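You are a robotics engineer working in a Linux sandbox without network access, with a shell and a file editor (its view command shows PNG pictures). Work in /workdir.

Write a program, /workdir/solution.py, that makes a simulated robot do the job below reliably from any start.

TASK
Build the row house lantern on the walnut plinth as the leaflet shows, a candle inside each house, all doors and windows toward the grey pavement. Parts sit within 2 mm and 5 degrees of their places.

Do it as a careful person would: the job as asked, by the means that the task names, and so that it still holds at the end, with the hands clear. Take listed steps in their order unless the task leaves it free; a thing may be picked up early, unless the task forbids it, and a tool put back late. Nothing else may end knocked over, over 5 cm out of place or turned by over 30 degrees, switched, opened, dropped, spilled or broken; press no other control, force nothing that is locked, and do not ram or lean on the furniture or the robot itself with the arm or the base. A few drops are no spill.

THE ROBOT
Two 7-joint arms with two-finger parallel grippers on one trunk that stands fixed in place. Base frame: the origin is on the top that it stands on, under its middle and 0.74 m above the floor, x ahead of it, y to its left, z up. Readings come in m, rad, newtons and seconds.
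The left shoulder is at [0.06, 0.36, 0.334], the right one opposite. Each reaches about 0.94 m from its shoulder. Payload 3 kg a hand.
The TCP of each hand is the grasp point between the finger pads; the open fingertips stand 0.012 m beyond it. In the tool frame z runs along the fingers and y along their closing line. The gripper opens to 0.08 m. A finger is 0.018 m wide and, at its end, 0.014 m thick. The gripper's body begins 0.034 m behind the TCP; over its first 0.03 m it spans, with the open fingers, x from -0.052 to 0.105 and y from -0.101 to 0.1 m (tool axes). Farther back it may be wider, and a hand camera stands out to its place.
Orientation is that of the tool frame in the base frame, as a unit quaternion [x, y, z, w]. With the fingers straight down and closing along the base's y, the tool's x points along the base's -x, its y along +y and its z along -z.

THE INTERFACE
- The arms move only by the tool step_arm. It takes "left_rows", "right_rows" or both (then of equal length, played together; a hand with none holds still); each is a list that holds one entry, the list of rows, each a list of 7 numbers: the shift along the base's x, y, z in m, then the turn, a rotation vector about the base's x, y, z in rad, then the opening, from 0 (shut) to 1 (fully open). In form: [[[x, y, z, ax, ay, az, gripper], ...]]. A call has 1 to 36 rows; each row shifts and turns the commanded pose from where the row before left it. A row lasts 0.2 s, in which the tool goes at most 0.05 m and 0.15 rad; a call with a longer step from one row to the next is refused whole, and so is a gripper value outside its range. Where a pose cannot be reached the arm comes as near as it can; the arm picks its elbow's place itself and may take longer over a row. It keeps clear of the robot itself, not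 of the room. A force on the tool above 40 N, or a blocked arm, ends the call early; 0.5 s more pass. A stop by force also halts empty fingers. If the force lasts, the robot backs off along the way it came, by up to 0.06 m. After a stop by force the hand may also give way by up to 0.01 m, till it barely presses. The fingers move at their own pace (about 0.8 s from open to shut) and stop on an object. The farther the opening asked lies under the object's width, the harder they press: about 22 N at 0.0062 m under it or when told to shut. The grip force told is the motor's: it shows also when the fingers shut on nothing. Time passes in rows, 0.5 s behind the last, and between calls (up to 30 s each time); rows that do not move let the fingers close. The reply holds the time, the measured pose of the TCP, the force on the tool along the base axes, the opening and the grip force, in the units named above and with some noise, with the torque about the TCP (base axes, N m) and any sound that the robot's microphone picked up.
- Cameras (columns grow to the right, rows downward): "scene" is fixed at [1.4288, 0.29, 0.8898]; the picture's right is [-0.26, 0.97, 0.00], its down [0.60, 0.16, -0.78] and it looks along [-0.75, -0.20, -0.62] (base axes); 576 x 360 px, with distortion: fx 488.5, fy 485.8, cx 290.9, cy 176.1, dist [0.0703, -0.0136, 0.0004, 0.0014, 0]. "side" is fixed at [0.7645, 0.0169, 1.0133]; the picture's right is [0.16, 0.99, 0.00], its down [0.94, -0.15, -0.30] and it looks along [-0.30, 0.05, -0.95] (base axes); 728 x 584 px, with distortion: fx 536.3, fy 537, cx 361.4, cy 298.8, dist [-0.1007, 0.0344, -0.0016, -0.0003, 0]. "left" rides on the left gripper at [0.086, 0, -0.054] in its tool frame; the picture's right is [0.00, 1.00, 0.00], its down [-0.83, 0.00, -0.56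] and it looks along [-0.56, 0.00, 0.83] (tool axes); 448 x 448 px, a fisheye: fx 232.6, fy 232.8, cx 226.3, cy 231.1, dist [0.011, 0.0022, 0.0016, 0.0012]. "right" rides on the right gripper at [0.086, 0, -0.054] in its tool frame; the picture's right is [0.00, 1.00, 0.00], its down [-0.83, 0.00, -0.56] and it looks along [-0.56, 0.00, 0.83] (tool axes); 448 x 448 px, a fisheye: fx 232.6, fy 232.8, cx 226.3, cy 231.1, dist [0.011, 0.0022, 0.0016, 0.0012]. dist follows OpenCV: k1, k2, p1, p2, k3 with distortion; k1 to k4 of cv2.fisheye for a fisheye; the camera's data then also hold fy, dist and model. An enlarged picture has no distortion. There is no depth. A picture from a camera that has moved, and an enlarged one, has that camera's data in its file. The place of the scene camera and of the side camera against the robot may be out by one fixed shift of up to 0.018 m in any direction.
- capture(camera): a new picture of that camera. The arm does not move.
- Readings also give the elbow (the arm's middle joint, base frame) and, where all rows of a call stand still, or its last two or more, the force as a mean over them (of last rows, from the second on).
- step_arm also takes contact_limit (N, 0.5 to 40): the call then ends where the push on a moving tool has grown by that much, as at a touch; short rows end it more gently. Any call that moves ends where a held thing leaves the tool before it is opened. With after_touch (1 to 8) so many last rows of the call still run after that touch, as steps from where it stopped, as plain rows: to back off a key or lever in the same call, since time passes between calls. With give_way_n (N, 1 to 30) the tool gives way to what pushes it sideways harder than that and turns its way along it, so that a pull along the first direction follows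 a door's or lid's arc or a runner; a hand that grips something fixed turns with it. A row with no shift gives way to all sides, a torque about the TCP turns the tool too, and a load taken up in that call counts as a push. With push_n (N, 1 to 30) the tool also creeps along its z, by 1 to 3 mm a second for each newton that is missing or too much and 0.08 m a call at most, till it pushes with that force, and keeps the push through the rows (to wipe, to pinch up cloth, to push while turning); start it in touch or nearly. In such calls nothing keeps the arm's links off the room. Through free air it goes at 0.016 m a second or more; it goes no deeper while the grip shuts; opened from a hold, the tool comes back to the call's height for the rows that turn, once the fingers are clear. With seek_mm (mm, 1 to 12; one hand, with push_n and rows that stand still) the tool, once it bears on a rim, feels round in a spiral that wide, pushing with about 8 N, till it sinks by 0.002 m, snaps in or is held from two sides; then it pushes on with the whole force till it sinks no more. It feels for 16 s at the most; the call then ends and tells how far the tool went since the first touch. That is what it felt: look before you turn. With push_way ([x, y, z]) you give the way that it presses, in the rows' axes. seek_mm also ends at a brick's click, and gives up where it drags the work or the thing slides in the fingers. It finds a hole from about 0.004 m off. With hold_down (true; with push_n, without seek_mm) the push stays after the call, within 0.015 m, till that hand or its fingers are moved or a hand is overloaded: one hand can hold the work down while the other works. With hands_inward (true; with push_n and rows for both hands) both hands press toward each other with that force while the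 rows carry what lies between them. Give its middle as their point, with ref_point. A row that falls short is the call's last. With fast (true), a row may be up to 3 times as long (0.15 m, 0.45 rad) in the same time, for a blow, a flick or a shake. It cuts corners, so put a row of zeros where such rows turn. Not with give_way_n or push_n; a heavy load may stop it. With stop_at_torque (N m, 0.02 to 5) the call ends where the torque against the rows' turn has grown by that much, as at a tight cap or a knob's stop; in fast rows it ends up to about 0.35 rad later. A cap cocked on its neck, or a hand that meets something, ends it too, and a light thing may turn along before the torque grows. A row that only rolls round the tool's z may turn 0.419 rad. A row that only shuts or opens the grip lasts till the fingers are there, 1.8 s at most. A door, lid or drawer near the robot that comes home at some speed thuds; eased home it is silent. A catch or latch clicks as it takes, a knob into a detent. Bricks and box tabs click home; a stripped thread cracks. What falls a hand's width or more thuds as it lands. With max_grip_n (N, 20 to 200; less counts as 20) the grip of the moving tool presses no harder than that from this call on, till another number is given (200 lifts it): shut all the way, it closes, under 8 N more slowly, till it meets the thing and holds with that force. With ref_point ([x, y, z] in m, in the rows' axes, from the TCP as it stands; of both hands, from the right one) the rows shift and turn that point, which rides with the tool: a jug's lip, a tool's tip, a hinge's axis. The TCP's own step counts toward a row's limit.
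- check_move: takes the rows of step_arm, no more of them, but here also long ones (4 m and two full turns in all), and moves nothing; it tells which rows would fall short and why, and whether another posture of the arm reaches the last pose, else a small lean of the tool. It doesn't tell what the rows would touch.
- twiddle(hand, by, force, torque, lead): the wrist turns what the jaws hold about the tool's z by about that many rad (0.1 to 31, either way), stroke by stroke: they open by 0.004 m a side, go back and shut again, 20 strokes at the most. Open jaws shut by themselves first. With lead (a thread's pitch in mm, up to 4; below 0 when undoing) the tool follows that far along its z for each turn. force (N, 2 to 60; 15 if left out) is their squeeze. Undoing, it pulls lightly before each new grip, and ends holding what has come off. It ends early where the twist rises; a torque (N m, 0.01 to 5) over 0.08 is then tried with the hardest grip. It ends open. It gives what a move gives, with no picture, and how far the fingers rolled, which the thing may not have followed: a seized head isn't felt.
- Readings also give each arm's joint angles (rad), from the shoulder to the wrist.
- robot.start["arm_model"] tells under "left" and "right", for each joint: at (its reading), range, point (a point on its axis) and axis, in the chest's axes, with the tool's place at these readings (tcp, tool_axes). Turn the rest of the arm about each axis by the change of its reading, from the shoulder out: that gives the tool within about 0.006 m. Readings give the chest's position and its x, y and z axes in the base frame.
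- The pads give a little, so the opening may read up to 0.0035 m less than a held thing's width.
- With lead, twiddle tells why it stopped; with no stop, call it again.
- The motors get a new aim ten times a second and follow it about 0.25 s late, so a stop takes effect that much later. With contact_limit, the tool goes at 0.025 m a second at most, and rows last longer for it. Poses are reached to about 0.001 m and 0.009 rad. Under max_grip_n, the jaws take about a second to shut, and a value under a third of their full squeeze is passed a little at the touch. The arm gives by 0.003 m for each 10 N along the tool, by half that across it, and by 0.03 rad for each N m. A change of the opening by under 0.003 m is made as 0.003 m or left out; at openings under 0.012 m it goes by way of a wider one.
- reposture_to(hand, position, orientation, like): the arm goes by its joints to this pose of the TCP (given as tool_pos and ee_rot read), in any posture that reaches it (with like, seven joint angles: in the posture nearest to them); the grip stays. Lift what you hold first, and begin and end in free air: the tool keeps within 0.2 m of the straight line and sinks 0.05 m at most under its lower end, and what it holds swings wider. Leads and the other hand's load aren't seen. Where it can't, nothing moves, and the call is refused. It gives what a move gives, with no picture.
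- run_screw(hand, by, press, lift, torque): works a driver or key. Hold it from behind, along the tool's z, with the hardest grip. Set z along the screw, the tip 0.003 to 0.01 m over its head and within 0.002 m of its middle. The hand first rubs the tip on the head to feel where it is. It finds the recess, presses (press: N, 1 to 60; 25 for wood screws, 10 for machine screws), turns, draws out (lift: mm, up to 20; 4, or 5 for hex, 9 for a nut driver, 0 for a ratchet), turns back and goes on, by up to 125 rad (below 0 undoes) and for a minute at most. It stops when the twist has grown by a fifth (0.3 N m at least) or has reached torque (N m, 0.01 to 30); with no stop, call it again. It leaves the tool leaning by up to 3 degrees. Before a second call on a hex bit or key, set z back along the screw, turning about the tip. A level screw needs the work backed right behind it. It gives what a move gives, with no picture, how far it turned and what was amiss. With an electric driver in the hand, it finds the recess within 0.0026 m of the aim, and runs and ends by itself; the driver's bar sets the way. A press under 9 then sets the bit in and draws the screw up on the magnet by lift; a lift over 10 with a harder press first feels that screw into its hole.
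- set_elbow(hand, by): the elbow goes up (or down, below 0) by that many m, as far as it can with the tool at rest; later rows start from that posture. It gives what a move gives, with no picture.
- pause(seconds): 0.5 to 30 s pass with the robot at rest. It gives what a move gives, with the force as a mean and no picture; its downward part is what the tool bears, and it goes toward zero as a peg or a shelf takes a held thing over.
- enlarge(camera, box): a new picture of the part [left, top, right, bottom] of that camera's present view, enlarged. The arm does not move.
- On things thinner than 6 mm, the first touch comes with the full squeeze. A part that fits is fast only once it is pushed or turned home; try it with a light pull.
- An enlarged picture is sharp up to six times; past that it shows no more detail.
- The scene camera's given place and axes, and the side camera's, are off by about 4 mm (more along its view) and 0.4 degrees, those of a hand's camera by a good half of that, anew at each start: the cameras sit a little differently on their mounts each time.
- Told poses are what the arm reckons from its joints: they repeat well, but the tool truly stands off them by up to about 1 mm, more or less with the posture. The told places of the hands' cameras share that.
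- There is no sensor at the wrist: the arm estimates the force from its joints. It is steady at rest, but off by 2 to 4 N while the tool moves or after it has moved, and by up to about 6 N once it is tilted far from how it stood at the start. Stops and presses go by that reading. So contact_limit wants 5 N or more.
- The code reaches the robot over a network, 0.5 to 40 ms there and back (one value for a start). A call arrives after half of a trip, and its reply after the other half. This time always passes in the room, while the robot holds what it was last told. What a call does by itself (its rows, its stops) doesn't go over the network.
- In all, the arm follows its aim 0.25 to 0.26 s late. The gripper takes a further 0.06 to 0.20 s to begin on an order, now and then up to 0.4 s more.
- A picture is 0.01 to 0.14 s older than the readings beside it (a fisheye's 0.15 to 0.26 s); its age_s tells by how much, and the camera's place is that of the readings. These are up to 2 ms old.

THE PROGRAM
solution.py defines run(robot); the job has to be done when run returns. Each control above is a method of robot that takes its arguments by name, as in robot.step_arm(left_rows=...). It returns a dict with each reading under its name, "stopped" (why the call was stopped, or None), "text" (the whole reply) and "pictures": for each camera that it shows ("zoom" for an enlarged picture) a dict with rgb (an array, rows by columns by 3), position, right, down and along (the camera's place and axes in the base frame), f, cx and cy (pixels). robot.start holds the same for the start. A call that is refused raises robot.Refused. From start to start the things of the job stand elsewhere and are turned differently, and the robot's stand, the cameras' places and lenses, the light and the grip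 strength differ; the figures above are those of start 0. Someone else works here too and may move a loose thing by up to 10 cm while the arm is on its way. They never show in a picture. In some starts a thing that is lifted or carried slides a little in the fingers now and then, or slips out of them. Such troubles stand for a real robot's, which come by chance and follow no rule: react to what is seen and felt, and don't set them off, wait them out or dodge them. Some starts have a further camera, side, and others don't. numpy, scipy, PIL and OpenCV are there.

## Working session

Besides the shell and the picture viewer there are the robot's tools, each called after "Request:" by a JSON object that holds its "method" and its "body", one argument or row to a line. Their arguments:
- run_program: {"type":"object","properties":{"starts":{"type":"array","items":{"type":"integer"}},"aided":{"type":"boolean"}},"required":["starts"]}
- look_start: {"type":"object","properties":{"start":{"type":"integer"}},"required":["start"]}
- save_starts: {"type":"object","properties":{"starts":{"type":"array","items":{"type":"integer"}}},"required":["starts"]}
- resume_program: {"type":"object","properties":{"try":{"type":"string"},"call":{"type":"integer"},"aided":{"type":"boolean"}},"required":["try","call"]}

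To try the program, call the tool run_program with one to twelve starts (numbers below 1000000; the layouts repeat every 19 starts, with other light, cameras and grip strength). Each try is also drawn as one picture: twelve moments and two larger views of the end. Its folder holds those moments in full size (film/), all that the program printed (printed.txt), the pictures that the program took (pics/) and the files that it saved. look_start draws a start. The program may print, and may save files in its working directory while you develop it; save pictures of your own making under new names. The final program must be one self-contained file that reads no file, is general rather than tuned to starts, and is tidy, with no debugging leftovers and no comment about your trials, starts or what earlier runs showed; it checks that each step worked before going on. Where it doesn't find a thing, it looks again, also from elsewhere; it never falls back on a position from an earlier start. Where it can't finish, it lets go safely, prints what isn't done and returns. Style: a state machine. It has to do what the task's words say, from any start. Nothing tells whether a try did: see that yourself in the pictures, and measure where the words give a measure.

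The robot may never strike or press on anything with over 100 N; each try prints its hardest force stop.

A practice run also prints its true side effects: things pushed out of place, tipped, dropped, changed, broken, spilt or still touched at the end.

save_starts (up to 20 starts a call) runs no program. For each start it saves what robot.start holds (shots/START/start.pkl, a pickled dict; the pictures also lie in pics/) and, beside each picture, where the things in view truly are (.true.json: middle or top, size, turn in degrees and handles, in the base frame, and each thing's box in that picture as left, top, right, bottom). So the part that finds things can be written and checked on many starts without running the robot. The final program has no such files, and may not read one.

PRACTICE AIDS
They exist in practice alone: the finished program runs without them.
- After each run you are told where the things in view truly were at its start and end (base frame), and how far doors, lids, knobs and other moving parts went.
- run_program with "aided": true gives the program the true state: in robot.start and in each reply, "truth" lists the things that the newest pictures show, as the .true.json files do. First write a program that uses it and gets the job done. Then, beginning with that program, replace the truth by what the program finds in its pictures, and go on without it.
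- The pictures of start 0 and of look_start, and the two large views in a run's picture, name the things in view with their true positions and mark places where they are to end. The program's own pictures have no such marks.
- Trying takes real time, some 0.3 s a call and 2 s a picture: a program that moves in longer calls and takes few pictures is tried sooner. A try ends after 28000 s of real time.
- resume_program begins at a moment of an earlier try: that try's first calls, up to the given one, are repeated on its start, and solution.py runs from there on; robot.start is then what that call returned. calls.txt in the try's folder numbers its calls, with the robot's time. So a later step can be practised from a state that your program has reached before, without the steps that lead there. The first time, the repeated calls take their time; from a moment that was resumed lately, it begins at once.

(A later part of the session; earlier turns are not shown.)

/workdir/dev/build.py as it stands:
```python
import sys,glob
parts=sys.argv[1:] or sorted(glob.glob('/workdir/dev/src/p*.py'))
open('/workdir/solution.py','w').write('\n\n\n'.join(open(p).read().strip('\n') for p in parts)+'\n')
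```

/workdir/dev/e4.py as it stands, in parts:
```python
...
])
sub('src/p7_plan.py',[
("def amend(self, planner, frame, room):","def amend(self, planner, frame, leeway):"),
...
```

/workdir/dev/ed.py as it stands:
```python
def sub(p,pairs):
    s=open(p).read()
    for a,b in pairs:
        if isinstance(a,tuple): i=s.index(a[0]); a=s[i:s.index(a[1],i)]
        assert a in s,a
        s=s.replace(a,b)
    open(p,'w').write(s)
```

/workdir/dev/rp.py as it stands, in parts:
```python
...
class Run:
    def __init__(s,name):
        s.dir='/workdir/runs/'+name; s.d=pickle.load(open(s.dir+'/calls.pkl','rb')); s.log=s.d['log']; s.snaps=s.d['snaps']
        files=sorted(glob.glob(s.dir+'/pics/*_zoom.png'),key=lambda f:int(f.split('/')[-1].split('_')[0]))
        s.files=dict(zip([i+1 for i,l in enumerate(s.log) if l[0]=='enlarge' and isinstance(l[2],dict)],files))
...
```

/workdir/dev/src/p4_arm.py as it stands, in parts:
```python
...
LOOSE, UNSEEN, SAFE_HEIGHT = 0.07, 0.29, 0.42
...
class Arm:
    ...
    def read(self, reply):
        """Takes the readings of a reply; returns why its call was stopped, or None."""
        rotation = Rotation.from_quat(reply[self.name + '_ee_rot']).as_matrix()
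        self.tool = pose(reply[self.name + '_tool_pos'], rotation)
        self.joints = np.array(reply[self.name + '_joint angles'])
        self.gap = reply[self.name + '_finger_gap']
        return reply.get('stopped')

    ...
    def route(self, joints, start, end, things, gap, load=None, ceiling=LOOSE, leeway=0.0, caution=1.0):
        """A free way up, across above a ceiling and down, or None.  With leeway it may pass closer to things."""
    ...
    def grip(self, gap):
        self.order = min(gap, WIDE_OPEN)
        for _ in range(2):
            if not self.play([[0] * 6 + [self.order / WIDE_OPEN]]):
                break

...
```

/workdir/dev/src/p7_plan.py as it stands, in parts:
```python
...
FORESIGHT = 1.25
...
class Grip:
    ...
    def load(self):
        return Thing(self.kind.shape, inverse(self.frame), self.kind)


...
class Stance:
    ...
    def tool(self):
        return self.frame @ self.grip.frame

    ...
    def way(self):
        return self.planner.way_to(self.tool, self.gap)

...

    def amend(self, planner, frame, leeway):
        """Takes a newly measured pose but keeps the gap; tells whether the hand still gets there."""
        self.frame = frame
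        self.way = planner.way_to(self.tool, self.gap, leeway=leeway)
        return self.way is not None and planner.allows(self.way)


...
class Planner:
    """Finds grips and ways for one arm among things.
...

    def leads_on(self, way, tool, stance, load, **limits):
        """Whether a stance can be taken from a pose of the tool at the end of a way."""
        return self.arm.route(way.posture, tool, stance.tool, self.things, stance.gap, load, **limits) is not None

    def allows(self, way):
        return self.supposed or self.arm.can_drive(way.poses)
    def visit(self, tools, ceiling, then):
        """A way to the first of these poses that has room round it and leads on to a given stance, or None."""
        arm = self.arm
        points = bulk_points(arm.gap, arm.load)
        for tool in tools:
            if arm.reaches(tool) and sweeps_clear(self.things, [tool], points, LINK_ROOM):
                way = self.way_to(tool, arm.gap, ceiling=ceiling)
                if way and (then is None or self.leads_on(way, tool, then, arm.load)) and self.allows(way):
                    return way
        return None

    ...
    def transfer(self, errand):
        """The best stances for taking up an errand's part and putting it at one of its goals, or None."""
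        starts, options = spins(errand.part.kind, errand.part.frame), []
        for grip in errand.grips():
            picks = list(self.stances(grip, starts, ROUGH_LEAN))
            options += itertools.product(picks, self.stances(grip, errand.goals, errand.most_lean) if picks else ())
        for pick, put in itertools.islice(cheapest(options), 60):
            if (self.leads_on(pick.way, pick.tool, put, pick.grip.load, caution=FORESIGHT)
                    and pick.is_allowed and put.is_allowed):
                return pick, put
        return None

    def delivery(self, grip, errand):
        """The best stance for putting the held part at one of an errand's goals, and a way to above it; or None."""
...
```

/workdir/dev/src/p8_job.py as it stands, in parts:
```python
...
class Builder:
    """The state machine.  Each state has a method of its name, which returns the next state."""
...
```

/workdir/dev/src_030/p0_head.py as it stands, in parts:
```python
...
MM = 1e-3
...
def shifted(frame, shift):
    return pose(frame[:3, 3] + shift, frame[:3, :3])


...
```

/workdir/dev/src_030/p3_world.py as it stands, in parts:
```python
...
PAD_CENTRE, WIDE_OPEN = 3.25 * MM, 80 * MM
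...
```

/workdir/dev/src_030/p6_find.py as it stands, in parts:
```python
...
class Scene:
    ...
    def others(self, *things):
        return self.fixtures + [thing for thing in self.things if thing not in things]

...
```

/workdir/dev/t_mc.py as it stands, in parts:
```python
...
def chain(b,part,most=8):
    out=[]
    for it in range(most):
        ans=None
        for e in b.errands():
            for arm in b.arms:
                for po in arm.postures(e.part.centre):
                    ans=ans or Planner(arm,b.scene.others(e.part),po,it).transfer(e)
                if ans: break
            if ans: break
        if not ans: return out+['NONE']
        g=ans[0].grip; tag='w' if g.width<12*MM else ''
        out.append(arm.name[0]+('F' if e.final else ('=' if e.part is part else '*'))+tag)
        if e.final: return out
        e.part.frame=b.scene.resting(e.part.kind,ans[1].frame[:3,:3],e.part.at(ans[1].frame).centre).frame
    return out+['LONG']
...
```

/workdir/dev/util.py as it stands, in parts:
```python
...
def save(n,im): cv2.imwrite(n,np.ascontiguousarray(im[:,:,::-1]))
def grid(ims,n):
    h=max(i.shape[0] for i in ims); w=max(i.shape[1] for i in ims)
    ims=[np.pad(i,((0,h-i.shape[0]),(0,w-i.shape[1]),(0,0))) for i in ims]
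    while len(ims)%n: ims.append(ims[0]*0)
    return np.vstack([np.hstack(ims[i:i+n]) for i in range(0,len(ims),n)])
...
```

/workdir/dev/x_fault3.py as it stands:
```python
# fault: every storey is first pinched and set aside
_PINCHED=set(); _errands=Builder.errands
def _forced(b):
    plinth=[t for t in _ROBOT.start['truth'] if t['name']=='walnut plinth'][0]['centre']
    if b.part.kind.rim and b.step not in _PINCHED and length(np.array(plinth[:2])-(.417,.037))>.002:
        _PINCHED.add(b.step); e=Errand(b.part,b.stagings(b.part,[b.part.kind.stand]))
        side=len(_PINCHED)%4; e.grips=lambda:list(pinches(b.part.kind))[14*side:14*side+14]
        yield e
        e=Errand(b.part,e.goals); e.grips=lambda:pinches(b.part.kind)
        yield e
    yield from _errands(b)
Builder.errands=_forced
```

Request:
{"method": "run_program", "body": {
  "starts": [215,202,208,218],
  "aided": true
}}

```text
start 215: the program ran to its end; ended at 1111 s after 913 calls; force stops 0; side effects: none; picture: runs/033_start215/film.png
truly, at the start (base frame, m): walnut plinth middle [0.417, 0.037, 0.013], turned 118.0 degrees; battery candle middle [0.518, 0.202, 0.021], turned 54.0 degrees; red ground floor piece middle [0.178, -0.28, 0.029], turned -129.0 degrees; red upper floor piece middle [0.296, -0.153, 0.026], turned 43.0 degrees; gable roof piece middle [0.649, 0.111, 0.023], turned 56.0 degrees; battery candle middle [0.647, 0.204, 0.021], turned -51.0 degrees; teal ground floor piece middle [0.12, -0.209, 0.029], turned 41.0 degrees; teal upper floor piece middle [0.185, -0.037, 0.026], turned 41.0 degrees; teal upper floor piece middle [0.125, -0.094, 0.026], turned 46.0 degrees; flat roof piece middle [0.24, -0.095, 0.017], turned 42.0 degrees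; chimney pot middle [0.662, 0.253, 0.016], turned -19.0 degrees; battery candle middle [0.699, 0.144, 0.021], turned -173.0 degrees; yellow ground floor piece middle [0.18, -0.152, 0.029], turned 43.0 degrees; yellow upper floor piece middle [0.584, 0.156, 0.026], turned 57.0 degrees; mansard roof piece middle [0.065, -0.151, 0.023], turned 43.0 degrees; chimney pot middle [0.564, 0.234, 0.016], turned 152.0 degrees
truly, at the end (base frame, m): walnut plinth middle [0.417, 0.036, 0.013], turned 118.0 degrees; battery candle middle [0.44, -0.018, 0.032], turned -6.0 degrees; red ground floor piece middle [0.441, -0.018, 0.04], turned 119.0 degrees; red upper floor piece middle [0.441, -0.017, 0.079], turned 119.0 degrees; gable roof piece middle [0.44, -0.017, 0.112], turned 119.0 degrees; battery candle middle [0.413, 0.034, 0.032], turned -86.0 degrees; teal ground floor piece middle [0.413, 0.034, 0.04], turned 118.0 degrees; teal upper floor piece middle [0.413, 0.034, 0.079], turned 118.0 degrees; teal upper floor piece middle [0.413, 0.034, 0.115], turned 118.0 degrees; flat roof piece middle [0.413, 0.035, 0.142], turned 118.0 degrees; chimney pot middle [0.398, 0.04, 0.155], turned -31.0 degrees; battery candle middle [0.386, 0.085, 0.032], turned 151.0 degrees; yellow ground floor piece middle [0.385, 0.085, 0.04], turned 118.0 degrees; yellow upper floor piece middle [0.385, 0.085, 0.079], turned 118.0 degrees; mansard roof piece middle [0.385, 0.085, 0.112], turned 118.0 degrees; chimney pot middle [0.378, 0.073, 0.132], turned 141.0 degrees
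@525 gable roof 6: the fingers do not hold it
@534 gable roof 6: the part has gone
The lantern is built.
SUM calls 913 t 1111 real 1227 maxcpu 27 rss 292 worst 1.2 -0.3 tree

start 202: the program ran to its end; ended at 1159 s after 960 calls; force stops 0; side effects: none; picture: runs/033_start202/film.png
truly, at the start (base frame, m): walnut plinth middle [0.406, -0.018, 0.013], turned 120.0 degrees; battery candle middle [0.486, 0.245, 0.021], turned 43.0 degrees; red ground floor piece middle [0.243, -0.195, 0.029], turned 50.0 degrees; red upper floor piece middle [0.297, -0.132, 0.026], turned 49.0 degrees; gable roof piece middle [0.599, 0.132, 0.023], turned 46.0 degrees; battery candle middle [0.631, 0.22, 0.021], turned -129.0 degrees; teal ground floor piece middle [0.153, -0.229, 0.029], turned 166.0 degrees; teal upper floor piece middle [0.175, -0.028, 0.026], turned 47.0 degrees; teal upper floor piece middle [0.121, -0.091, 0.026], turned 51.0 degrees; flat roof piece middle [0.236, -0.08, 0.017], turned 48.0 degrees; chimney pot middle [0.67, 0.282, 0.016], turned -109.0 degrees; battery candle middle [0.771, 0.193, 0.016], turned 110.0 degrees; yellow ground floor piece middle [0.182, -0.143, 0.029], turned 49.0 degrees; yellow upper floor piece middle [0.542, 0.189, 0.026], turned 47.0 degrees; mansard roof piece middle [0.067, -0.154, 0.023], turned 49.0 degrees; chimney pot middle [0.472, 0.335, 0.011], turned 17.0 degrees
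truly, at the end (base frame, m): walnut plinth middle [0.405, -0.018, 0.013], turned 120.0 degrees; battery candle middle [0.43, -0.07, 0.032], turned 8.0 degrees; red ground floor piece middle [0.431, -0.07, 0.04], turned 120.0 degrees; red upper floor piece middle [0.43, -0.071, 0.079], turned 121.0 degrees; gable roof piece middle [0.431, -0.071, 0.112], turned 121.0 degrees; battery candle middle [0.402, -0.02, 0.032], turned -165.0 degrees; teal ground floor piece middle [0.4, -0.02, 0.04], turned 120.0 degrees; teal upper floor piece middle [0.4, -0.02, 0.079], turned 120.0 degrees; teal upper floor piece middle [0.401, -0.02, 0.115], turned 120.0 degrees; flat roof piece middle [0.401, -0.02, 0.142], turned 120.0 degrees; chimney pot middle [0.387, -0.015, 0.155], turned 171.0 degrees; battery candle middle [0.372, 0.03, 0.032], turned 74.0 degrees; yellow ground floor piece middle [0.371, 0.03, 0.04], turned 121.0 degrees; yellow upper floor piece middle [0.371, 0.03, 0.079], turned 121.0 degrees; mansard roof piece middle [0.371, 0.031, 0.112], turned 120.0 degrees; chimney pot middle [0.365, 0.018, 0.132], turned -27.0 degrees
@199 red ground floor 3: there is no room above the part
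@242 teal ground floor 3: there is no room above the part
@267 teal ground floor 3: a part is set aside
@304 yellow ground floor 3: there is no room above the part
@366 red upper floor 4: there is no room above the part
@405 teal upper floor 4: there is no room above the part
@454 yellow upper floor 4: there is no room above the part
@508 teal upper floor 5: there is no room above the part
@619 mansard roof 6: a part is set aside
@703 flat roof 6: it is 1.2 mm and 0.1 degrees off
The lantern is built.
SUM calls 960 t 1159 real 1291 maxcpu 22 rss 293 worst 1.0 -0.2 tree

start 208: the program ran to its end; ended at 1140 s after 973 calls; force stops 0; side effects: none; picture: runs/033_start208/film.png
truly, at the start (base frame, m): walnut plinth middle [0.422, 0.018, 0.013], turned -15.0 degrees; battery candle middle [0.486, 0.245, 0.021], turned 43.0 degrees; red ground floor piece middle [0.231, -0.21, 0.029], turned 44.0 degrees; red upper floor piece middle [0.292, -0.153, 0.026], turned 43.0 degrees; gable roof piece middle [0.599, 0.132, 0.023], turned 46.0 degrees; battery candle middle [0.587, 0.238, 0.021], turned -80.0 degrees; teal ground floor piece middle [0.258, -0.327, 0.024], turned 46.0 degrees; teal upper floor piece middle [0.181, -0.037, 0.026], turned 41.0 degrees; teal upper floor piece middle [0.121, -0.094, 0.026], turned 46.0 degrees; flat roof piece middle [0.237, -0.095, 0.017], turned 42.0 degrees; chimney pot middle [0.526, 0.399, 0.011], turned -124.0 degrees; battery candle middle [0.453, 0.337, 0.016], turned 95.0 degrees; yellow ground floor piece middle [0.176, -0.152, 0.029], turned 43.0 degrees; yellow upper floor piece middle [0.542, 0.189, 0.026], turned 47.0 degrees; mansard roof piece middle [0.061, -0.151, 0.023],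 turned 43.0 degrees; chimney pot middle [0.558, 0.417, 0.011], turned 124.0 degrees
truly, at the end (base frame, m): walnut plinth middle [0.422, 0.018, 0.013], turned -15.0 degrees; battery candle middle [0.368, 0.038, 0.032], turned 7.0 degrees; red ground floor piece middle [0.368, 0.038, 0.04], turned -15.0 degrees; red upper floor piece middle [0.368, 0.038, 0.079], turned -15.0 degrees; gable roof piece middle [0.368, 0.038, 0.112], turned -15.0 degrees; battery candle middle [0.424, 0.022, 0.032], turned -141.0 degrees; teal ground floor piece middle [0.424, 0.023, 0.04], turned -15.0 degrees; teal upper floor piece middle [0.424, 0.023, 0.079], turned -15.0 degrees; teal upper floor piece middle [0.424, 0.023, 0.115], turned -15.0 degrees; flat roof piece middle [0.424, 0.023, 0.142], turned -15.0 degrees; chimney pot middle [0.476, 0.021, 0.132], turned -159.0 degrees; battery candle middle [0.48, 0.007, 0.032], turned 86.0 degrees; yellow ground floor piece middle [0.48, 0.008, 0.04], turned -15.0 degrees; yellow upper floor piece middle [0.48, 0.007, 0.079], turned -15.0 degrees; mansard roof piece middle [0.48, 0.007, 0.112], turned -15.0 degrees; chimney pot middle [0.438, 0.029, 0.155], turned 88.0 degrees
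@152 candle 2: it does not go down
@196 red ground floor 3: there is no room above the part
@236 teal ground floor 3: there is no room above the part
@281 yellow ground floor 3: there is no room above the part
@340 red upper floor 4: there is no room above the part
@358 red upper floor 4: stopped in row 5 (left hand): the held thing left the tool; the commanded pose is now the measured one
@457 teal upper floor 4: there is no room above the part
@506 yellow upper floor 4: there is no room above the part
@565 teal upper floor 5: there is no room above the part
@857 tree 8: it does not go down
The lantern is built.
SUM calls 973 t 1140 real 1276 maxcpu 18 rss 289 worst 1.1 -0.3 tree

start 218: the program ran to its end; ended at 1179 s after 963 calls; force stops 0; side effects: none; picture: runs/033_start218/film.png
truly, at the start (base frame, m): walnut plinth middle [0.404, -0.089, 0.013], turned 136.0 degrees; battery candle middle [0.521, 0.21, 0.021], turned 43.0 degrees; red ground floor piece middle [0.165, -0.252, 0.029], turned 34.0 degrees; red upper floor piece middle [0.342, -0.196, 0.026], turned 44.0 degrees; gable roof piece middle [0.634, 0.097, 0.023], turned 46.0 degrees; battery candle middle [0.523, 0.334, 0.016], turned 42.0 degrees; teal ground floor piece middle [0.219, -0.313, 0.029], turned 70.0 degrees; teal upper floor piece middle [0.228, -0.083, 0.026], turned 42.0 degrees; teal upper floor piece middle [0.17, -0.141, 0.026], turned 47.0 degrees; flat roof piece middle [0.285, -0.139, 0.017], turned 44.0 degrees; chimney pot middle [0.665, 0.139, 0.016], turned 79.0 degrees; battery candle middle [0.68, 0.284, 0.021], turned 135.0 degrees; yellow ground floor piece middle [0.226, -0.198, 0.029], turned 45.0 degrees; yellow upper floor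 piece middle [0.578, 0.153, 0.026], turned 47.0 degrees; mansard roof piece middle [0.111, -0.2, 0.023], turned 45.0 degrees; chimney pot middle [0.702, 0.224, 0.016], turned -50.0 degrees
truly, at the end (base frame, m): walnut plinth middle [0.404, -0.089, 0.013], turned 136.0 degrees; battery candle middle [0.442, -0.133, 0.032], turned 20.0 degrees; red ground floor piece middle [0.441, -0.133, 0.04], turned 136.0 degrees; red upper floor piece middle [0.442, -0.133, 0.079], turned 136.0 degrees; gable roof piece middle [0.442, -0.133, 0.112], turned 136.0 degrees; battery candle middle [0.4, -0.092, 0.032], turned 13.0 degrees; teal ground floor piece middle [0.4, -0.092, 0.04], turned 135.0 degrees; teal upper floor piece middle [0.4, -0.093, 0.079], turned 135.0 degrees; teal upper floor piece middle [0.4, -0.092, 0.115], turned 135.0 degrees; flat roof piece middle [0.4, -0.092, 0.142], turned 136.0 degrees; chimney pot middle [0.355, -0.065, 0.132], turned 64.0 degrees; battery candle middle [0.359, -0.051, 0.032], turned 92.0 degrees; yellow ground floor piece middle [0.359, -0.052, 0.04], turned 136.0 degrees; yellow upper floor piece middle [0.359, -0.051, 0.079], turned 135.0 degrees; mansard roof piece middle [0.358, -0.051, 0.112], turned 135.0 degrees; chimney pot middle [0.385, -0.091, 0.155], turned -50.0 degrees
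@152 candle 2: the fingers do not hold it
@160 candle 2: the part has gone
@234 candle 2: it does not go down
@282 red ground floor 3: there is no room above the part
@320 teal ground floor 3: there is no room above the part
@363 yellow ground floor 3: there is no room above the part
@419 red upper floor 4: there is no room above the part
@456 teal upper floor 4: there is no room above the part
@497 yellow upper floor 4: there is no room above the part
@565 teal upper floor 5: there is no room above the part
The lantern is built.
SUM calls 963 t 1179 real 1265 maxcpu 18 rss 297 worst 1.3 -0.4 tree
```

```bash
cd /workdir/dev; cat > /tmp/e.py <<'E'
from ed import sub
sub('src/p7_plan.py',[
("""    def leads_on(self, way, tool, stance, load, **limits):
        \"\"\"Whether a stance can be taken from a pose of the tool at the end of a way.\"\"\"
        return self.arm.route(way.posture, tool, stance.tool, self.things, stance.gap, load, **limits) is not None

""",""),
("""    def amend(self, planner, frame, leeway):""","""    def follows(self, way, tool, load, **limits):
        \"\"\"Whether the stance can be taken from a pose of the tool at the end of a way.\"\"\"
        arm, things = self.planner.arm, self.planner.things
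        return arm.route(way.posture, tool, self.tool, things, self.gap, load, **limits) is not None

    def amend(self, planner, frame, leeway):"""),
("self.leads_on(way, tool, then, arm.load)","then.follows(way, tool, arm.load)"),
("""            if (self.leads_on(pick.way, pick.tool, put, pick.grip.load, caution=FORESIGHT)
                    and pick.is_allowed and put.is_allowed):
""","""            if put.follows(pick.way, pick.tool, pick.grip.load, caution=FORESIGHT) and pick.is_allowed and put.is_allowed:
"""),
])
E
PYTHONPATH=. python3 /tmp/e.py; python3 build.py; python3 lint.py | tail -1; awk 'length>120{print FILENAME": "FNR}' src/*.py
cat > /tmp/e.py <<'E'
from ed import sub
sub('t_mc.py',[("        g=ans[0].grip;","""        pick,put=ans; pl=Planner(arm,b.scene.others()); pl.joints,pl.tool,pl.supposed=pick.planner.joints,pick.planner.tool,True; g0=arm.gap; arm.gap=pick.gap
        if not pl.visit([shifted(pick.tool,a*MM*w) for a in(80,110,150) for w in(-pick.tool[:3,2],Z)],LOOSE,pick): out.append('NOROOM')
        pl=Planner(arm,b.scene.others(e.part)); pl.joints,pl.tool,pl.supposed=pick.way.posture,pick.tool,True; arm.gap,arm.load=pick.grip.width,pick.grip.load
        if not pl.delivery(pick.grip,e): out.append('NOCARRY')
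        arm.gap,arm.load=g0,None
        g=ans[0].grip;""")])
E
PYTHONPATH=. python3 /tmp/e.py; export OMP_NUM_THREADS=1; (python3 t_215.py > /tmp/o1 2>&1 &); python3 t_mc.py redo mc/*.pkl; cat /tmp/o1; awk '$2>222 && $2<275' ../runs/032_start215/calls.txt | tr '\n' ';' | cut -c1-900
```

```text
p7 201             if put.follows(pick.way, pick.tool, pick.grip.load, caution=FORESIGHT) and pick.is_allowed and put.is_allowed:
src/p7_plan.py: 201
none_1_53.pkl teal ground f [ 0.12  -0.216] fix 16 l=w lF 10s
none_2_229.pkl red ground fl [ 0.187 -0.278] fix 14 l=w lF 9s
[ 0.178 -0.28   0.029] -128.8588934217564
['l=w', 'lF']
202 223.6 s step_arm;203 228.7 s step_arm;204 229.8 s pause;205 229.8 s enlarge;206 229.8 s enlarge;207 229.8 s enlarge;208 229.8 s enlarge;209 229.8 s enlarge;210 229.9 s check_move;211 232.0 s step_arm;212 233.0 s pause;213 233.0 s enlarge;214 233.0 s enlarge;215 233.1 s enlarge;216 233.1 s enlarge;217 233.1 s enlarge;218 233.1 s check_move;219 235.4 s step_arm;220 236.4 s pause;221 236.4 s enlarge;222 236.4 s enlarge;223 236.5 s enlarge;224 236.5 s enlarge;225 236.5 s enlarge;226 236.5 s check_move;227 238.6 s step_arm;228 239.7 s pause;229 239.7 s enlarge;230 239.7 s enlarge;231 239.7 s enlarge;232 239.7 s enlarge;233 239.8 s enlarge;234 242.8 s check_move;235 248.7 s step_arm;236 249.7 s pause;237 249.7 s enlarge;238 249.7 s check_move;239 253.1 s step_arm;240 254.1 s pause;241 254.1 s enlarge;242 254.3 s check_move;243 257.0 s step_arm;244 258.0 s pause;245 258.0 s enlarge;246 258.
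```

```bash
cd /workdir/dev; cat > /tmp/e.py <<'E'
from ed import sub
sub('src/p7_plan.py',[("""            if put.follows(pick.way, pick.tool, pick.grip.load, caution=FORESIGHT) and pick.is_allowed and put.is_allowed:
""","""            leads_on = put.follows(pick.way, pick.tool, pick.grip.load, caution=FORESIGHT)
            if leads_on and pick.is_allowed and put.is_allowed:
""")])
E
PYTHONPATH=. python3 /tmp/e.py; cat > x_resume.py <<'E'
# resume: the models come from the first reading of the same start, the arms' readings from now
_run2=run; _init=Builder.__init__
def _init2(b,robot):
    robot.start=_pk.load(open('/workdir/runs/033_start215/calls.pkl','rb'))['start']; _init(b,robot); now=robot.pause(seconds=0.5)
    for a in b.arms: a.read(now); a.order=min(a.gap,WIDE_OPEN)
    b.arm=b.arms[0]
Builder.__init__=_init2
E
python3 build.py src/p*.py x_log.py x_resume.py
```

```text
(no output)
```

Request:
{"method": "resume_program", "body": {
  "try": "032_start215",
  "call": 229,
  "aided": true
}}

```text
start 215: the program ran to its end; ended at 1256 s after 846 calls; force stops 0; side effects: none; picture: runs/034_start215/film.png
truly, at the start (base frame, m): walnut plinth middle [0.417, 0.037, 0.013], turned 118.0 degrees; battery candle middle [0.518, 0.202, 0.021], turned 54.0 degrees; red ground floor piece middle [0.178, -0.28, 0.029], turned -129.0 degrees; red upper floor piece middle [0.296, -0.153, 0.026], turned 43.0 degrees; gable roof piece middle [0.649, 0.111, 0.023], turned 56.0 degrees; battery candle middle [0.647, 0.204, 0.021], turned -51.0 degrees; teal ground floor piece middle [0.12, -0.209, 0.029], turned 41.0 degrees; teal upper floor piece middle [0.185, -0.037, 0.026], turned 41.0 degrees; teal upper floor piece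 middle [0.125, -0.094, 0.026], turned 46.0 degrees; flat roof piece middle [0.24, -0.095, 0.017], turned 42.0 degrees; chimney pot middle [0.662, 0.253, 0.016], turned -19.0 degrees; battery candle middle [0.699, 0.144, 0.021], turned -173.0 degrees; yellow ground floor piece middle [0.18, -0.152, 0.029], turned 43.0 degrees; yellow upper floor piece middle [0.584, 0.156, 0.026], turned 57.0 degrees; mansard roof piece middle [0.065, -0.151, 0.023], turned 43.0 degrees; chimney pot middle [0.564, 0.234, 0.016], turned 152.0 degrees
truly, at the end (base frame, m): walnut plinth middle [0.417, 0.037, 0.013], turned 118.0 degrees; battery candle middle [0.441, -0.017, 0.032], turned 31.0 degrees; red ground floor piece middle [0.441, -0.017, 0.04], turned 118.0 degrees; red upper floor piece middle [0.441, -0.017, 0.079], turned 118.0 degrees; gable roof piece middle [0.44, -0.017, 0.112], turned 118.0 degrees; battery candle middle [0.414, 0.034, 0.032], turned -87.0 degrees; teal ground floor piece middle [0.413, 0.034, 0.04], turned 119.0 degrees; teal upper floor piece middle [0.413, 0.034, 0.079], turned 118.0 degrees; teal upper floor piece middle [0.413, 0.035, 0.115], turned 119.0 degrees; flat roof piece middle [0.413, 0.035, 0.142], turned 119.0 degrees; chimney pot middle [0.398, 0.041, 0.155], turned -32.0 degrees; battery candle middle [0.385, 0.086, 0.032], turned 151.0 degrees; yellow ground floor piece middle [0.386, 0.086, 0.04], turned 118.0 degrees; yellow upper floor piece middle [0.385, 0.086, 0.079], turned 118.0 degrees; mansard roof piece middle [0.386, 0.087, 0.112], turned 118.0 degrees; chimney pot middle [0.378, 0.074, 0.132], turned 152.0 degrees
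@201 red ground floor 3: a part is set aside
The lantern is built.
SUM calls 846 t 1256 real 1371 maxcpu 14 rss 286 worst 1.0 0.4 chimney pot
```

```bash
cd /workdir/dev; grep -n -B10 -A8 "set aside" ../runs/034_start215/debug.txt | cut -c1-170; cat vw.py | head -20
```

```text
42-    0(-0.1 0.1 z0.1 y0.0 e81) 1(-0.5 -0.1 z0.2 y0.0 e80) 2(0.4 0.3 z0.1 y0.0 e80)
43-choose>INSPECT n174 t423 real390 cpu0 == the red ground floor of panel 3
44-    examine@178 red ground floor 1 e0.72 p0.66 s881 lean 0 err 1.6 -0.0 y0.6
45-plan>APPROACH n182 t448 real421 cpu12 left final=False az52 tilt-10 gap21 at [ 0.007 -0.022  0.043]
46-    refit@186 red ground floor e0.79 p0.64 s720 moved [-0.2  1.  -0.8] err 1.4 1.0 y0.6
47-    feel -0.3 force [-0.1, -0.5, 0.1]
48-grasp>TRANSPORT n191 t460 real430 cpu0 gap 8.4
49-    held@196 e0.43 p0.83 s506 moved [ 2.  -0.3 -0.2] turn 0.3 err 0.5 -2.8 y0.0
50-    stopped@200: in row 9 (left hand): the force on the tool changed by as much as was asked; the c
51-    feel 7.3 force [-0.1, -0.6, 0.7]
52:Setback with the red ground floor of panel 3: a part is set aside
53-choose>INSPECT n201 t475 real450 cpu0 == the red ground floor of panel 3
54-    examine@205 red ground floor 1 e0.81 p0.46 s1104 lean 0 err 0.6 1.0 y-0.4
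55-plan>APPROACH n207 t480 real456 cpu0 left final=True az-45 tilt0 gap64 at [0.    0.    0.036]
56-    refit@211 red ground floor e0.82 p0.59 s888 moved [ 0.2 -1.5 -1. ] err 0.8 -0.5 y-0.4
57-    feel -0.2 force [-0.1, -1.8, -0.3]
58-grasp>TRANSPORT n216 t492 real465 cpu0 gap 51.9
59-    held@221 e0.77 p0.79 s686 moved [ 0.1 -0.5 -0.5] turn 0.2 err 0.7 -0.5 y-0.5
60-    build@222 True err 1.0 -0.0 y0.1
"""vw.py [-r] RUN:CALL ... : zoom pictures, raw (-r) or with the model that the program had"""
from rp import *
ims=[]; runs={}; raw='-r' in sys.argv
for a in [a for a in sys.argv[1:] if a!='-r']:
    name,n=a.split(':'); r=runs.get(name) or Run(name); runs[name]=r; n=min(r.files,key=lambda k:abs(k-int(n)))
    b,p=r.pic(n); im=np.ascontiguousarray(draw(p,[] if raw else b.scene.things)); im=cv2.resize(im,(340,340),interpolation=cv2.INTER_AREA); cv2.putText(im,'%s:%d'%(name[-2:],n),(4,16),0,.6,(255,255,255),2); ims.append(im)
save('/tmp/a.png',grid(ims,4))
```

```bash
cd /workdir/dev; OMP_NUM_THREADS=1 python3 vw.py -r 034_start215:178 034_start215:186 034_start215:196 034_start215:205; python3 build.py src/p*.py x_fault3.py x_log.py
```

```text
Traceback (most recent call last):
  File "/workdir/dev/vw.py", line 6, in <module>
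    b,p=r.pic(n); im=np.ascontiguousarray(draw(p,[] if raw else b.scene.things)); im=cv2.resize(im,(340,340),interpolation=cv2.INTER_AREA); cv2.putText(im,'%s:%d'%(name[-2:],n),(4,16),0,.6,(255,255,255),2); ims.append(im)
        ~~~~~^^^
  File "/workdir/dev/rp.py", line 28, in pic
    b=b or s.at(n); name,kw,c,_=s.log[n-1]; d=dict(c['pictures']['zoom']); d['rgb']=cv2.imread(s.files[n])[:,:,::-1].copy()
           ~~~~^^^
  File "/workdir/dev/rp.py", line 15, in at
    b=Builder(R); sn=[x for x in s.snaps if x['n']<n][-1]; b.snap=sn
  File "/workdir/dev/src/p8_job.py", line 54, in __init__
    self.cameras = {arm: Camera(arm) for arm in self.arms}
                         ~~~~~~^^^^^
  File "/workdir/dev/src/p5_see.py", line 137, in __init__
    data = arm.robot.start['pictures'][arm.name]
           ~~~~~~~~~~~~~~~~~~~~~~~~~~~^^^^^^^^^^
KeyError: 'left'
```

View /tmp/a.png

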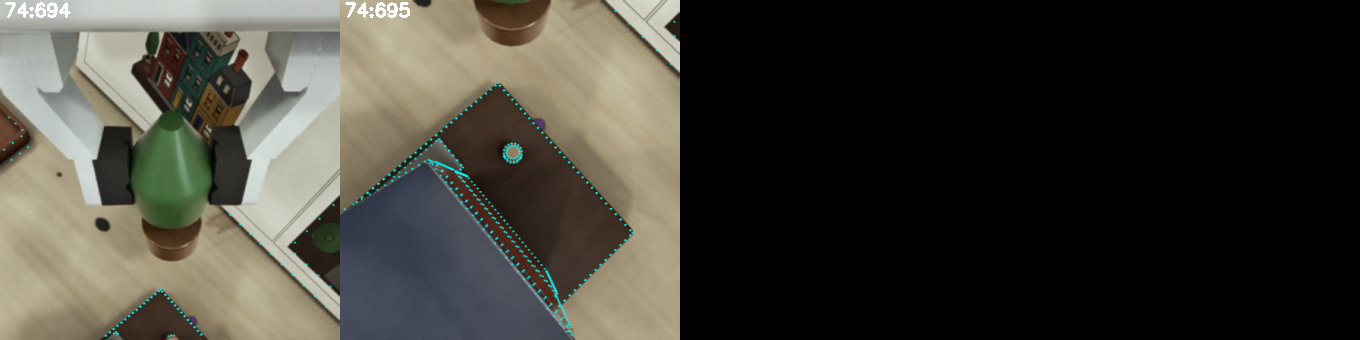

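```bash
cd /workdir/dev; cat > t_v2.py <<'E'
from rp import *
ims=[]
for a in sys.argv[1:]:
    name,n=a.split(':'); r=Run(name); files=sorted(glob.glob(r.dir+'/pics/*_zoom.png'),key=lambda f:int(f.split('/')[-1].split('_')[0]))
    calls=[i+1 for i,l in enumerate(r.log) if l[0]=='enlarge' and isinstance(l[2],dict)]; F=dict(zip(calls[::-1],files[::-1]))
    im=cv2.resize(cv2.imread(F[int(n)])[::-1,::-1,::-1].copy(),(340,340),interpolation=cv2.INTER_AREA); cv2.putText(im,a[-9:],(4,16),0,.6,(255,255,255),2); ims.append(im)
save('/tmp/a.png',grid(ims,4))
E
OMP_NUM_THREADS=1 python3 t_v2.py 034_start215:178 034_start215:186 034_start215:196 034_start215:205
```

```text
(no output)
```

View /tmp/a.png

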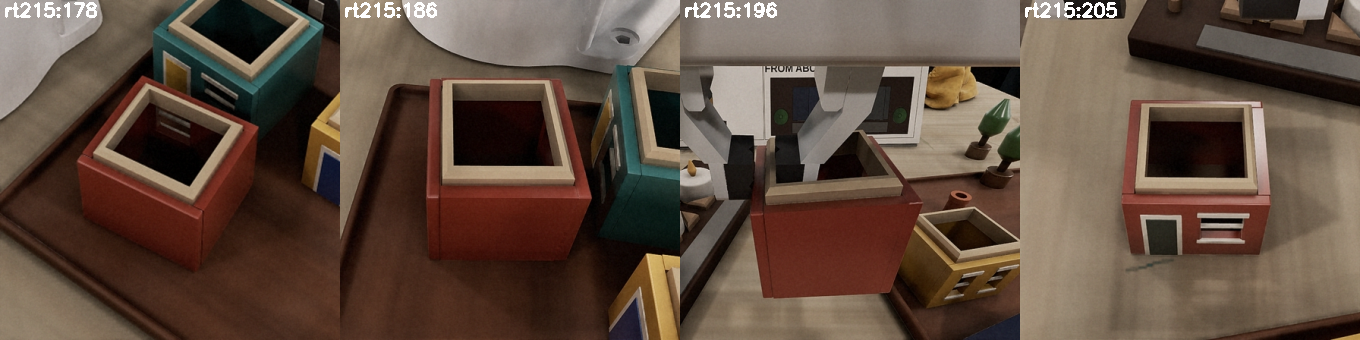

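Request:
{"method": "run_program", "body": {
  "starts": [202,208,218,205],
  "aided": true
}}

```text
start 202: the program ran to its end; ended at 1404 s after 1130 calls; force stops 0; side effects: none; picture: runs/035_start202/film.png
truly, at the start (base frame, m): walnut plinth middle [0.406, -0.018, 0.013], turned 120.0 degrees; battery candle middle [0.486, 0.245, 0.021], turned 43.0 degrees; red ground floor piece middle [0.243, -0.195, 0.029], turned 50.0 degrees; red upper floor piece middle [0.297, -0.132, 0.026], turned 49.0 degrees; gable roof piece middle [0.599, 0.132, 0.023], turned 46.0 degrees; battery candle middle [0.631, 0.22, 0.021], turned -129.0 degrees; teal ground floor piece middle [0.153, -0.229, 0.029], turned 166.0 degrees; teal upper floor piece middle [0.175, -0.028, 0.026], turned 47.0 degrees; teal upper floor piece middle [0.121, -0.091, 0.026], turned 51.0 degrees; flat roof piece middle [0.236, -0.08, 0.017], turned 48.0 degrees; chimney pot middle [0.67, 0.282, 0.016], turned -109.0 degrees; battery candle middle [0.771, 0.193, 0.016], turned 110.0 degrees; yellow ground floor piece middle [0.182, -0.143, 0.029], turned 49.0 degrees; yellow upper floor piece middle [0.542, 0.189, 0.026], turned 47.0 degrees; mansard roof piece middle [0.067, -0.154, 0.023], turned 49.0 degrees; chimney pot middle [0.472, 0.335, 0.011], turned 17.0 degrees
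truly, at the end (base frame, m): walnut plinth middle [0.406, -0.017, 0.013], turned 120.0 degrees; battery candle middle [0.43, -0.07, 0.032], turned 8.0 degrees; red ground floor piece middle [0.431, -0.07, 0.04], turned 121.0 degrees; red upper floor piece middle [0.431, -0.07, 0.079], turned 121.0 degrees; gable roof piece middle [0.431, -0.07, 0.112], turned 121.0 degrees; battery candle middle [0.401, -0.02, 0.032], turned -165.0 degrees; teal ground floor piece middle [0.401, -0.02, 0.04], turned 120.0 degrees; teal upper floor piece middle [0.401, -0.02, 0.115], turned 120.0 degrees; teal upper floor piece middle [0.401, -0.02, 0.079], turned 121.0 degrees; flat roof piece middle [0.401, -0.019, 0.142], turned 121.0 degrees; chimney pot middle [0.386, -0.014, 0.155], turned 170.0 degrees; battery candle middle [0.372, 0.031, 0.032], turned 74.0 degrees; yellow ground floor piece middle [0.372, 0.031, 0.04], turned 120.0 degrees; yellow upper floor piece middle [0.371, 0.03, 0.079], turned 121.0 degrees; mansard roof piece middle [0.372, 0.031, 0.112], turned 121.0 degrees; chimney pot middle [0.365, 0.018, 0.132], turned -25.0 degrees
@199 red ground floor 3: a part is set aside
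@260 teal ground floor 3: a part is set aside
@322 yellow ground floor 3: a part is set aside
@340 yellow ground floor 3: stopped in row 5 (left hand): the held thing left the tool; the commanded pose is now the measured one
@465 red upper floor 4: a part is set aside
@532 teal upper floor 4: a part is set aside
@557 teal upper floor 4: a part is set aside
@620 yellow upper floor 4: there is no way down
@630 yellow upper floor 4: a part is set aside
@714 teal upper floor 5: a part is set aside
@835 mansard roof 6: a part is set aside
The lantern is built.
SUM calls 1130 t 1404 real 1724 maxcpu 22 rss 294 worst 1.0 -0.3 tree

start 208: the program ran to its end; ended at 1536 s after 1193 calls; force stops 0; side effects: none; picture: runs/035_start208/film.png
truly, at the start (base frame, m): walnut plinth middle [0.422, 0.018, 0.013], turned -15.0 degrees; battery candle middle [0.486, 0.245, 0.021], turned 43.0 degrees; red ground floor piece middle [0.231, -0.21, 0.029], turned 44.0 degrees; red upper floor piece middle [0.292, -0.153, 0.026], turned 43.0 degrees; gable roof piece middle [0.599, 0.132, 0.023], turned 46.0 degrees; battery candle middle [0.587, 0.238, 0.021], turned -80.0 degrees; teal ground floor piece middle [0.258, -0.327, 0.024], turned 46.0 degrees; teal upper floor piece middle [0.181, -0.037, 0.026], turned 41.0 degrees; teal upper floor piece middle [0.121, -0.094, 0.026], turned 46.0 degrees; flat roof piece middle [0.237, -0.095, 0.017], turned 42.0 degrees; chimney pot middle [0.526, 0.399, 0.011], turned -124.0 degrees; battery candle middle [0.453, 0.337, 0.016], turned 95.0 degrees; yellow ground floor piece middle [0.176, -0.152, 0.029], turned 43.0 degrees; yellow upper floor piece middle [0.542, 0.189, 0.026], turned 47.0 degrees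; mansard roof piece middle [0.061, -0.151, 0.023], turned 43.0 degrees; chimney pot middle [0.558, 0.417, 0.011], turned 124.0 degrees
truly, at the end (base frame, m): walnut plinth middle [0.422, 0.018, 0.013], turned -15.0 degrees; battery candle middle [0.368, 0.038, 0.032], turned 8.0 degrees; red ground floor piece middle [0.367, 0.038, 0.04], turned -15.0 degrees; red upper floor piece middle [0.368, 0.038, 0.079], turned -15.0 degrees; gable roof piece middle [0.368, 0.038, 0.112], turned -15.0 degrees; battery candle middle [0.423, 0.022, 0.032], turned -140.0 degrees; teal ground floor piece middle [0.424, 0.023, 0.04], turned -15.0 degrees; teal upper floor piece middle [0.423, 0.023, 0.115], turned -15.0 degrees; teal upper floor piece middle [0.424, 0.023, 0.079], turned -15.0 degrees; flat roof piece middle [0.423, 0.024, 0.142], turned -15.0 degrees; chimney pot middle [0.475, 0.022, 0.132], turned -159.0 degrees; battery candle middle [0.48, 0.008, 0.032], turned 84.0 degrees; yellow ground floor piece middle [0.48, 0.008, 0.04], turned -15.0 degrees; yellow upper floor piece middle [0.48, 0.008, 0.079], turned -15.0 degrees; mansard roof piece middle [0.48, 0.008, 0.112], turned -15.0 degrees; chimney pot middle [0.437, 0.03, 0.155], turned 101.0 degrees
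@200 red ground floor 3: a part is set aside
@263 teal ground floor 3: a part is set aside
@325 yellow ground floor 3: a part is set aside
@401 red upper floor 4: a part is set aside
@467 teal upper floor 4: a part is set aside
@527 yellow upper floor 4: a part is set aside
@610 teal upper floor 5: a part is set aside
@722 mansard roof 6: stopped in row 5 (left hand): the held thing left the tool; the commanded pose is now the measured one
@970 tree 8: the part has left the fingers
@987 tree 8: it is not in its place
The lantern is built.
SUM calls 1193 t 1536 real 1856 maxcpu 54 rss 327 worst 1.0 0.1 flat roof

start 218: the program ran to its end; ended at 1266 s after 996 calls; force stops 0; side effects: none; picture: runs/035_start218/film.png
truly, at the start (base frame, m): walnut plinth middle [0.404, -0.089, 0.013], turned 136.0 degrees; battery candle middle [0.521, 0.21, 0.021], turned 43.0 degrees; red ground floor piece middle [0.165, -0.252, 0.029], turned 34.0 degrees; red upper floor piece middle [0.342, -0.196, 0.026], turned 44.0 degrees; gable roof piece middle [0.634, 0.097, 0.023], turned 46.0 degrees; battery candle middle [0.523, 0.334, 0.016], turned 42.0 degrees; teal ground floor piece middle [0.219, -0.313, 0.029], turned 70.0 degrees; teal upper floor piece middle [0.228, -0.083, 0.026], turned 42.0 degrees; teal upper floor piece middle [0.17, -0.141, 0.026], turned 47.0 degrees; flat roof piece middle [0.285, -0.139, 0.017], turned 44.0 degrees; chimney pot middle [0.665, 0.139, 0.016], turned 79.0 degrees; battery candle middle [0.68, 0.284, 0.021], turned 135.0 degrees; yellow ground floor piece middle [0.226, -0.198, 0.029], turned 45.0 degrees; yellow upper floor piece middle [0.578, 0.153, 0.026], turned 47.0 degrees; mansard roof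 piece middle [0.111, -0.2, 0.023], turned 45.0 degrees; chimney pot middle [0.702, 0.224, 0.016], turned -50.0 degrees
truly, at the end (base frame, m): walnut plinth middle [0.404, -0.089, 0.013], turned 135.0 degrees; battery candle middle [0.442, -0.133, 0.032], turned 19.0 degrees; red ground floor piece middle [0.442, -0.133, 0.04], turned 135.0 degrees; red upper floor piece middle [0.442, -0.134, 0.079], turned 136.0 degrees; gable roof piece middle [0.442, -0.134, 0.112], turned 136.0 degrees; battery candle middle [0.4, -0.092, 0.032], turned 16.0 degrees; teal ground floor piece middle [0.4, -0.092, 0.04], turned 136.0 degrees; teal upper floor piece middle [0.401, -0.092, 0.079], turned 135.0 degrees; teal upper floor piece middle [0.401, -0.093, 0.115], turned 135.0 degrees; flat roof piece middle [0.401, -0.093, 0.142], turned 135.0 degrees; chimney pot middle [0.355, -0.065, 0.132], turned 44.0 degrees; battery candle middle [0.359, -0.052, 0.032], turned 75.0 degrees; yellow ground floor piece middle [0.359, -0.051, 0.04], turned 135.0 degrees; yellow upper floor piece middle [0.359, -0.051, 0.079], turned 135.0 degrees; mansard roof piece middle [0.358, -0.051, 0.112], turned 135.0 degrees; chimney pot middle [0.386, -0.091, 0.155], turned -122.0 degrees
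@214 red ground floor 3: a part is set aside
@271 teal ground floor 3: a part is set aside
@331 yellow ground floor 3: a part is set aside
@407 red upper floor 4: a part is set aside
@464 teal upper floor 4: a part is set aside
@526 yellow upper floor 4: a part is set aside
@599 teal upper floor 5: a part is set aside
The lantern is built.
SUM calls 996 t 1266 real 1519 maxcpu 22 rss 290 worst 0.9 0.4 red upper floor

start 205: the program ran to its end; ended at 1444 s after 1132 calls; force stops 0; side effects: none; picture: runs/035_start205/film.png
truly, at the start (base frame, m): walnut plinth middle [0.412, -0.005, 0.013], turned -76.0 degrees; battery candle middle [0.486, 0.245, 0.021], turned 43.0 degrees; red ground floor piece middle [0.247, -0.219, 0.029], turned 45.0 degrees; red upper floor piece middle [0.306, -0.161, 0.026], turned 44.0 degrees; gable roof piece middle [0.599, 0.132, 0.023], turned 46.0 degrees; battery candle middle [0.653, 0.269, 0.021], turned -169.0 degrees; teal ground floor piece middle [0.153, -0.222, 0.029], turned 46.0 degrees; teal upper floor piece middle [0.193, -0.047, 0.026], turned 42.0 degrees; teal upper floor piece middle [0.134, -0.106, 0.026], turned 47.0 degrees; flat roof piece middle [0.25, -0.104, 0.017], turned 44.0 degrees; chimney pot middle [0.653, 0.186, 0.016], turned 88.0 degrees; battery candle middle [0.716, 0.222, 0.021], turned -46.0 degrees; yellow ground floor piece middle [0.191, -0.163, 0.029], turned 45.0 degrees; yellow upper floor piece middle [0.542, 0.189, 0.026], turned 47.0 degrees; mansard roof piece middle [0.076, -0.165, 0.023], turned 45.0 degrees; chimney pot middle [0.479, 0.338, 0.007], turned 43.0 degrees
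truly, at the end (base frame, m): walnut plinth middle [0.413, -0.005, 0.013], turned -76.0 degrees; battery candle middle [0.404, 0.053, 0.032], turned 19.0 degrees; red ground floor piece middle [0.404, 0.053, 0.04], turned -76.0 degrees; red upper floor piece middle [0.403, 0.053, 0.079], turned -76.0 degrees; gable roof piece middle [0.403, 0.053, 0.112], turned -76.0 degrees; battery candle middle [0.418, -0.004, 0.032], turned 155.0 degrees; teal ground floor piece middle [0.417, -0.004, 0.04], turned -76.0 degrees; teal upper floor piece middle [0.417, -0.004, 0.079], turned -76.0 degrees; teal upper floor piece middle [0.418, -0.004, 0.115], turned -76.0 degrees; flat roof piece middle [0.418, -0.004, 0.142], turned -76.0 degrees; chimney pot middle [0.442, -0.05, 0.132], turned 52.0 degrees; battery candle middle [0.431, -0.06, 0.032], turned 134.0 degrees; yellow ground floor piece middle [0.432, -0.06, 0.04], turned -76.0 degrees; yellow upper floor piece middle [0.432, -0.061, 0.079], turned -77.0 degrees; mansard roof piece middle [0.432, -0.061, 0.112], turned -77.0 degrees; chimney pot middle [0.43, -0.013, 0.155], turned -100.0 degrees
@197 red ground floor 3: the part has gone
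@280 red ground floor 3: a part is set aside
@341 teal ground floor 3: a part is set aside
@409 yellow ground floor 3: a part is set aside
@485 red upper floor 4: a part is set aside
@539 teal upper floor 4: there is no way down
@549 teal upper floor 4: a part is set aside
@615 yellow upper floor 4: a part is set aside
@701 teal upper floor 5: a part is set aside
@945 chimney pot 7: a part is set aside
@1056 tree 8: it does not go down
The lantern is built.
SUM calls 1132 t 1444 real 1728 maxcpu 25 rss 318 worst 1.0 0.2 gable roof
```

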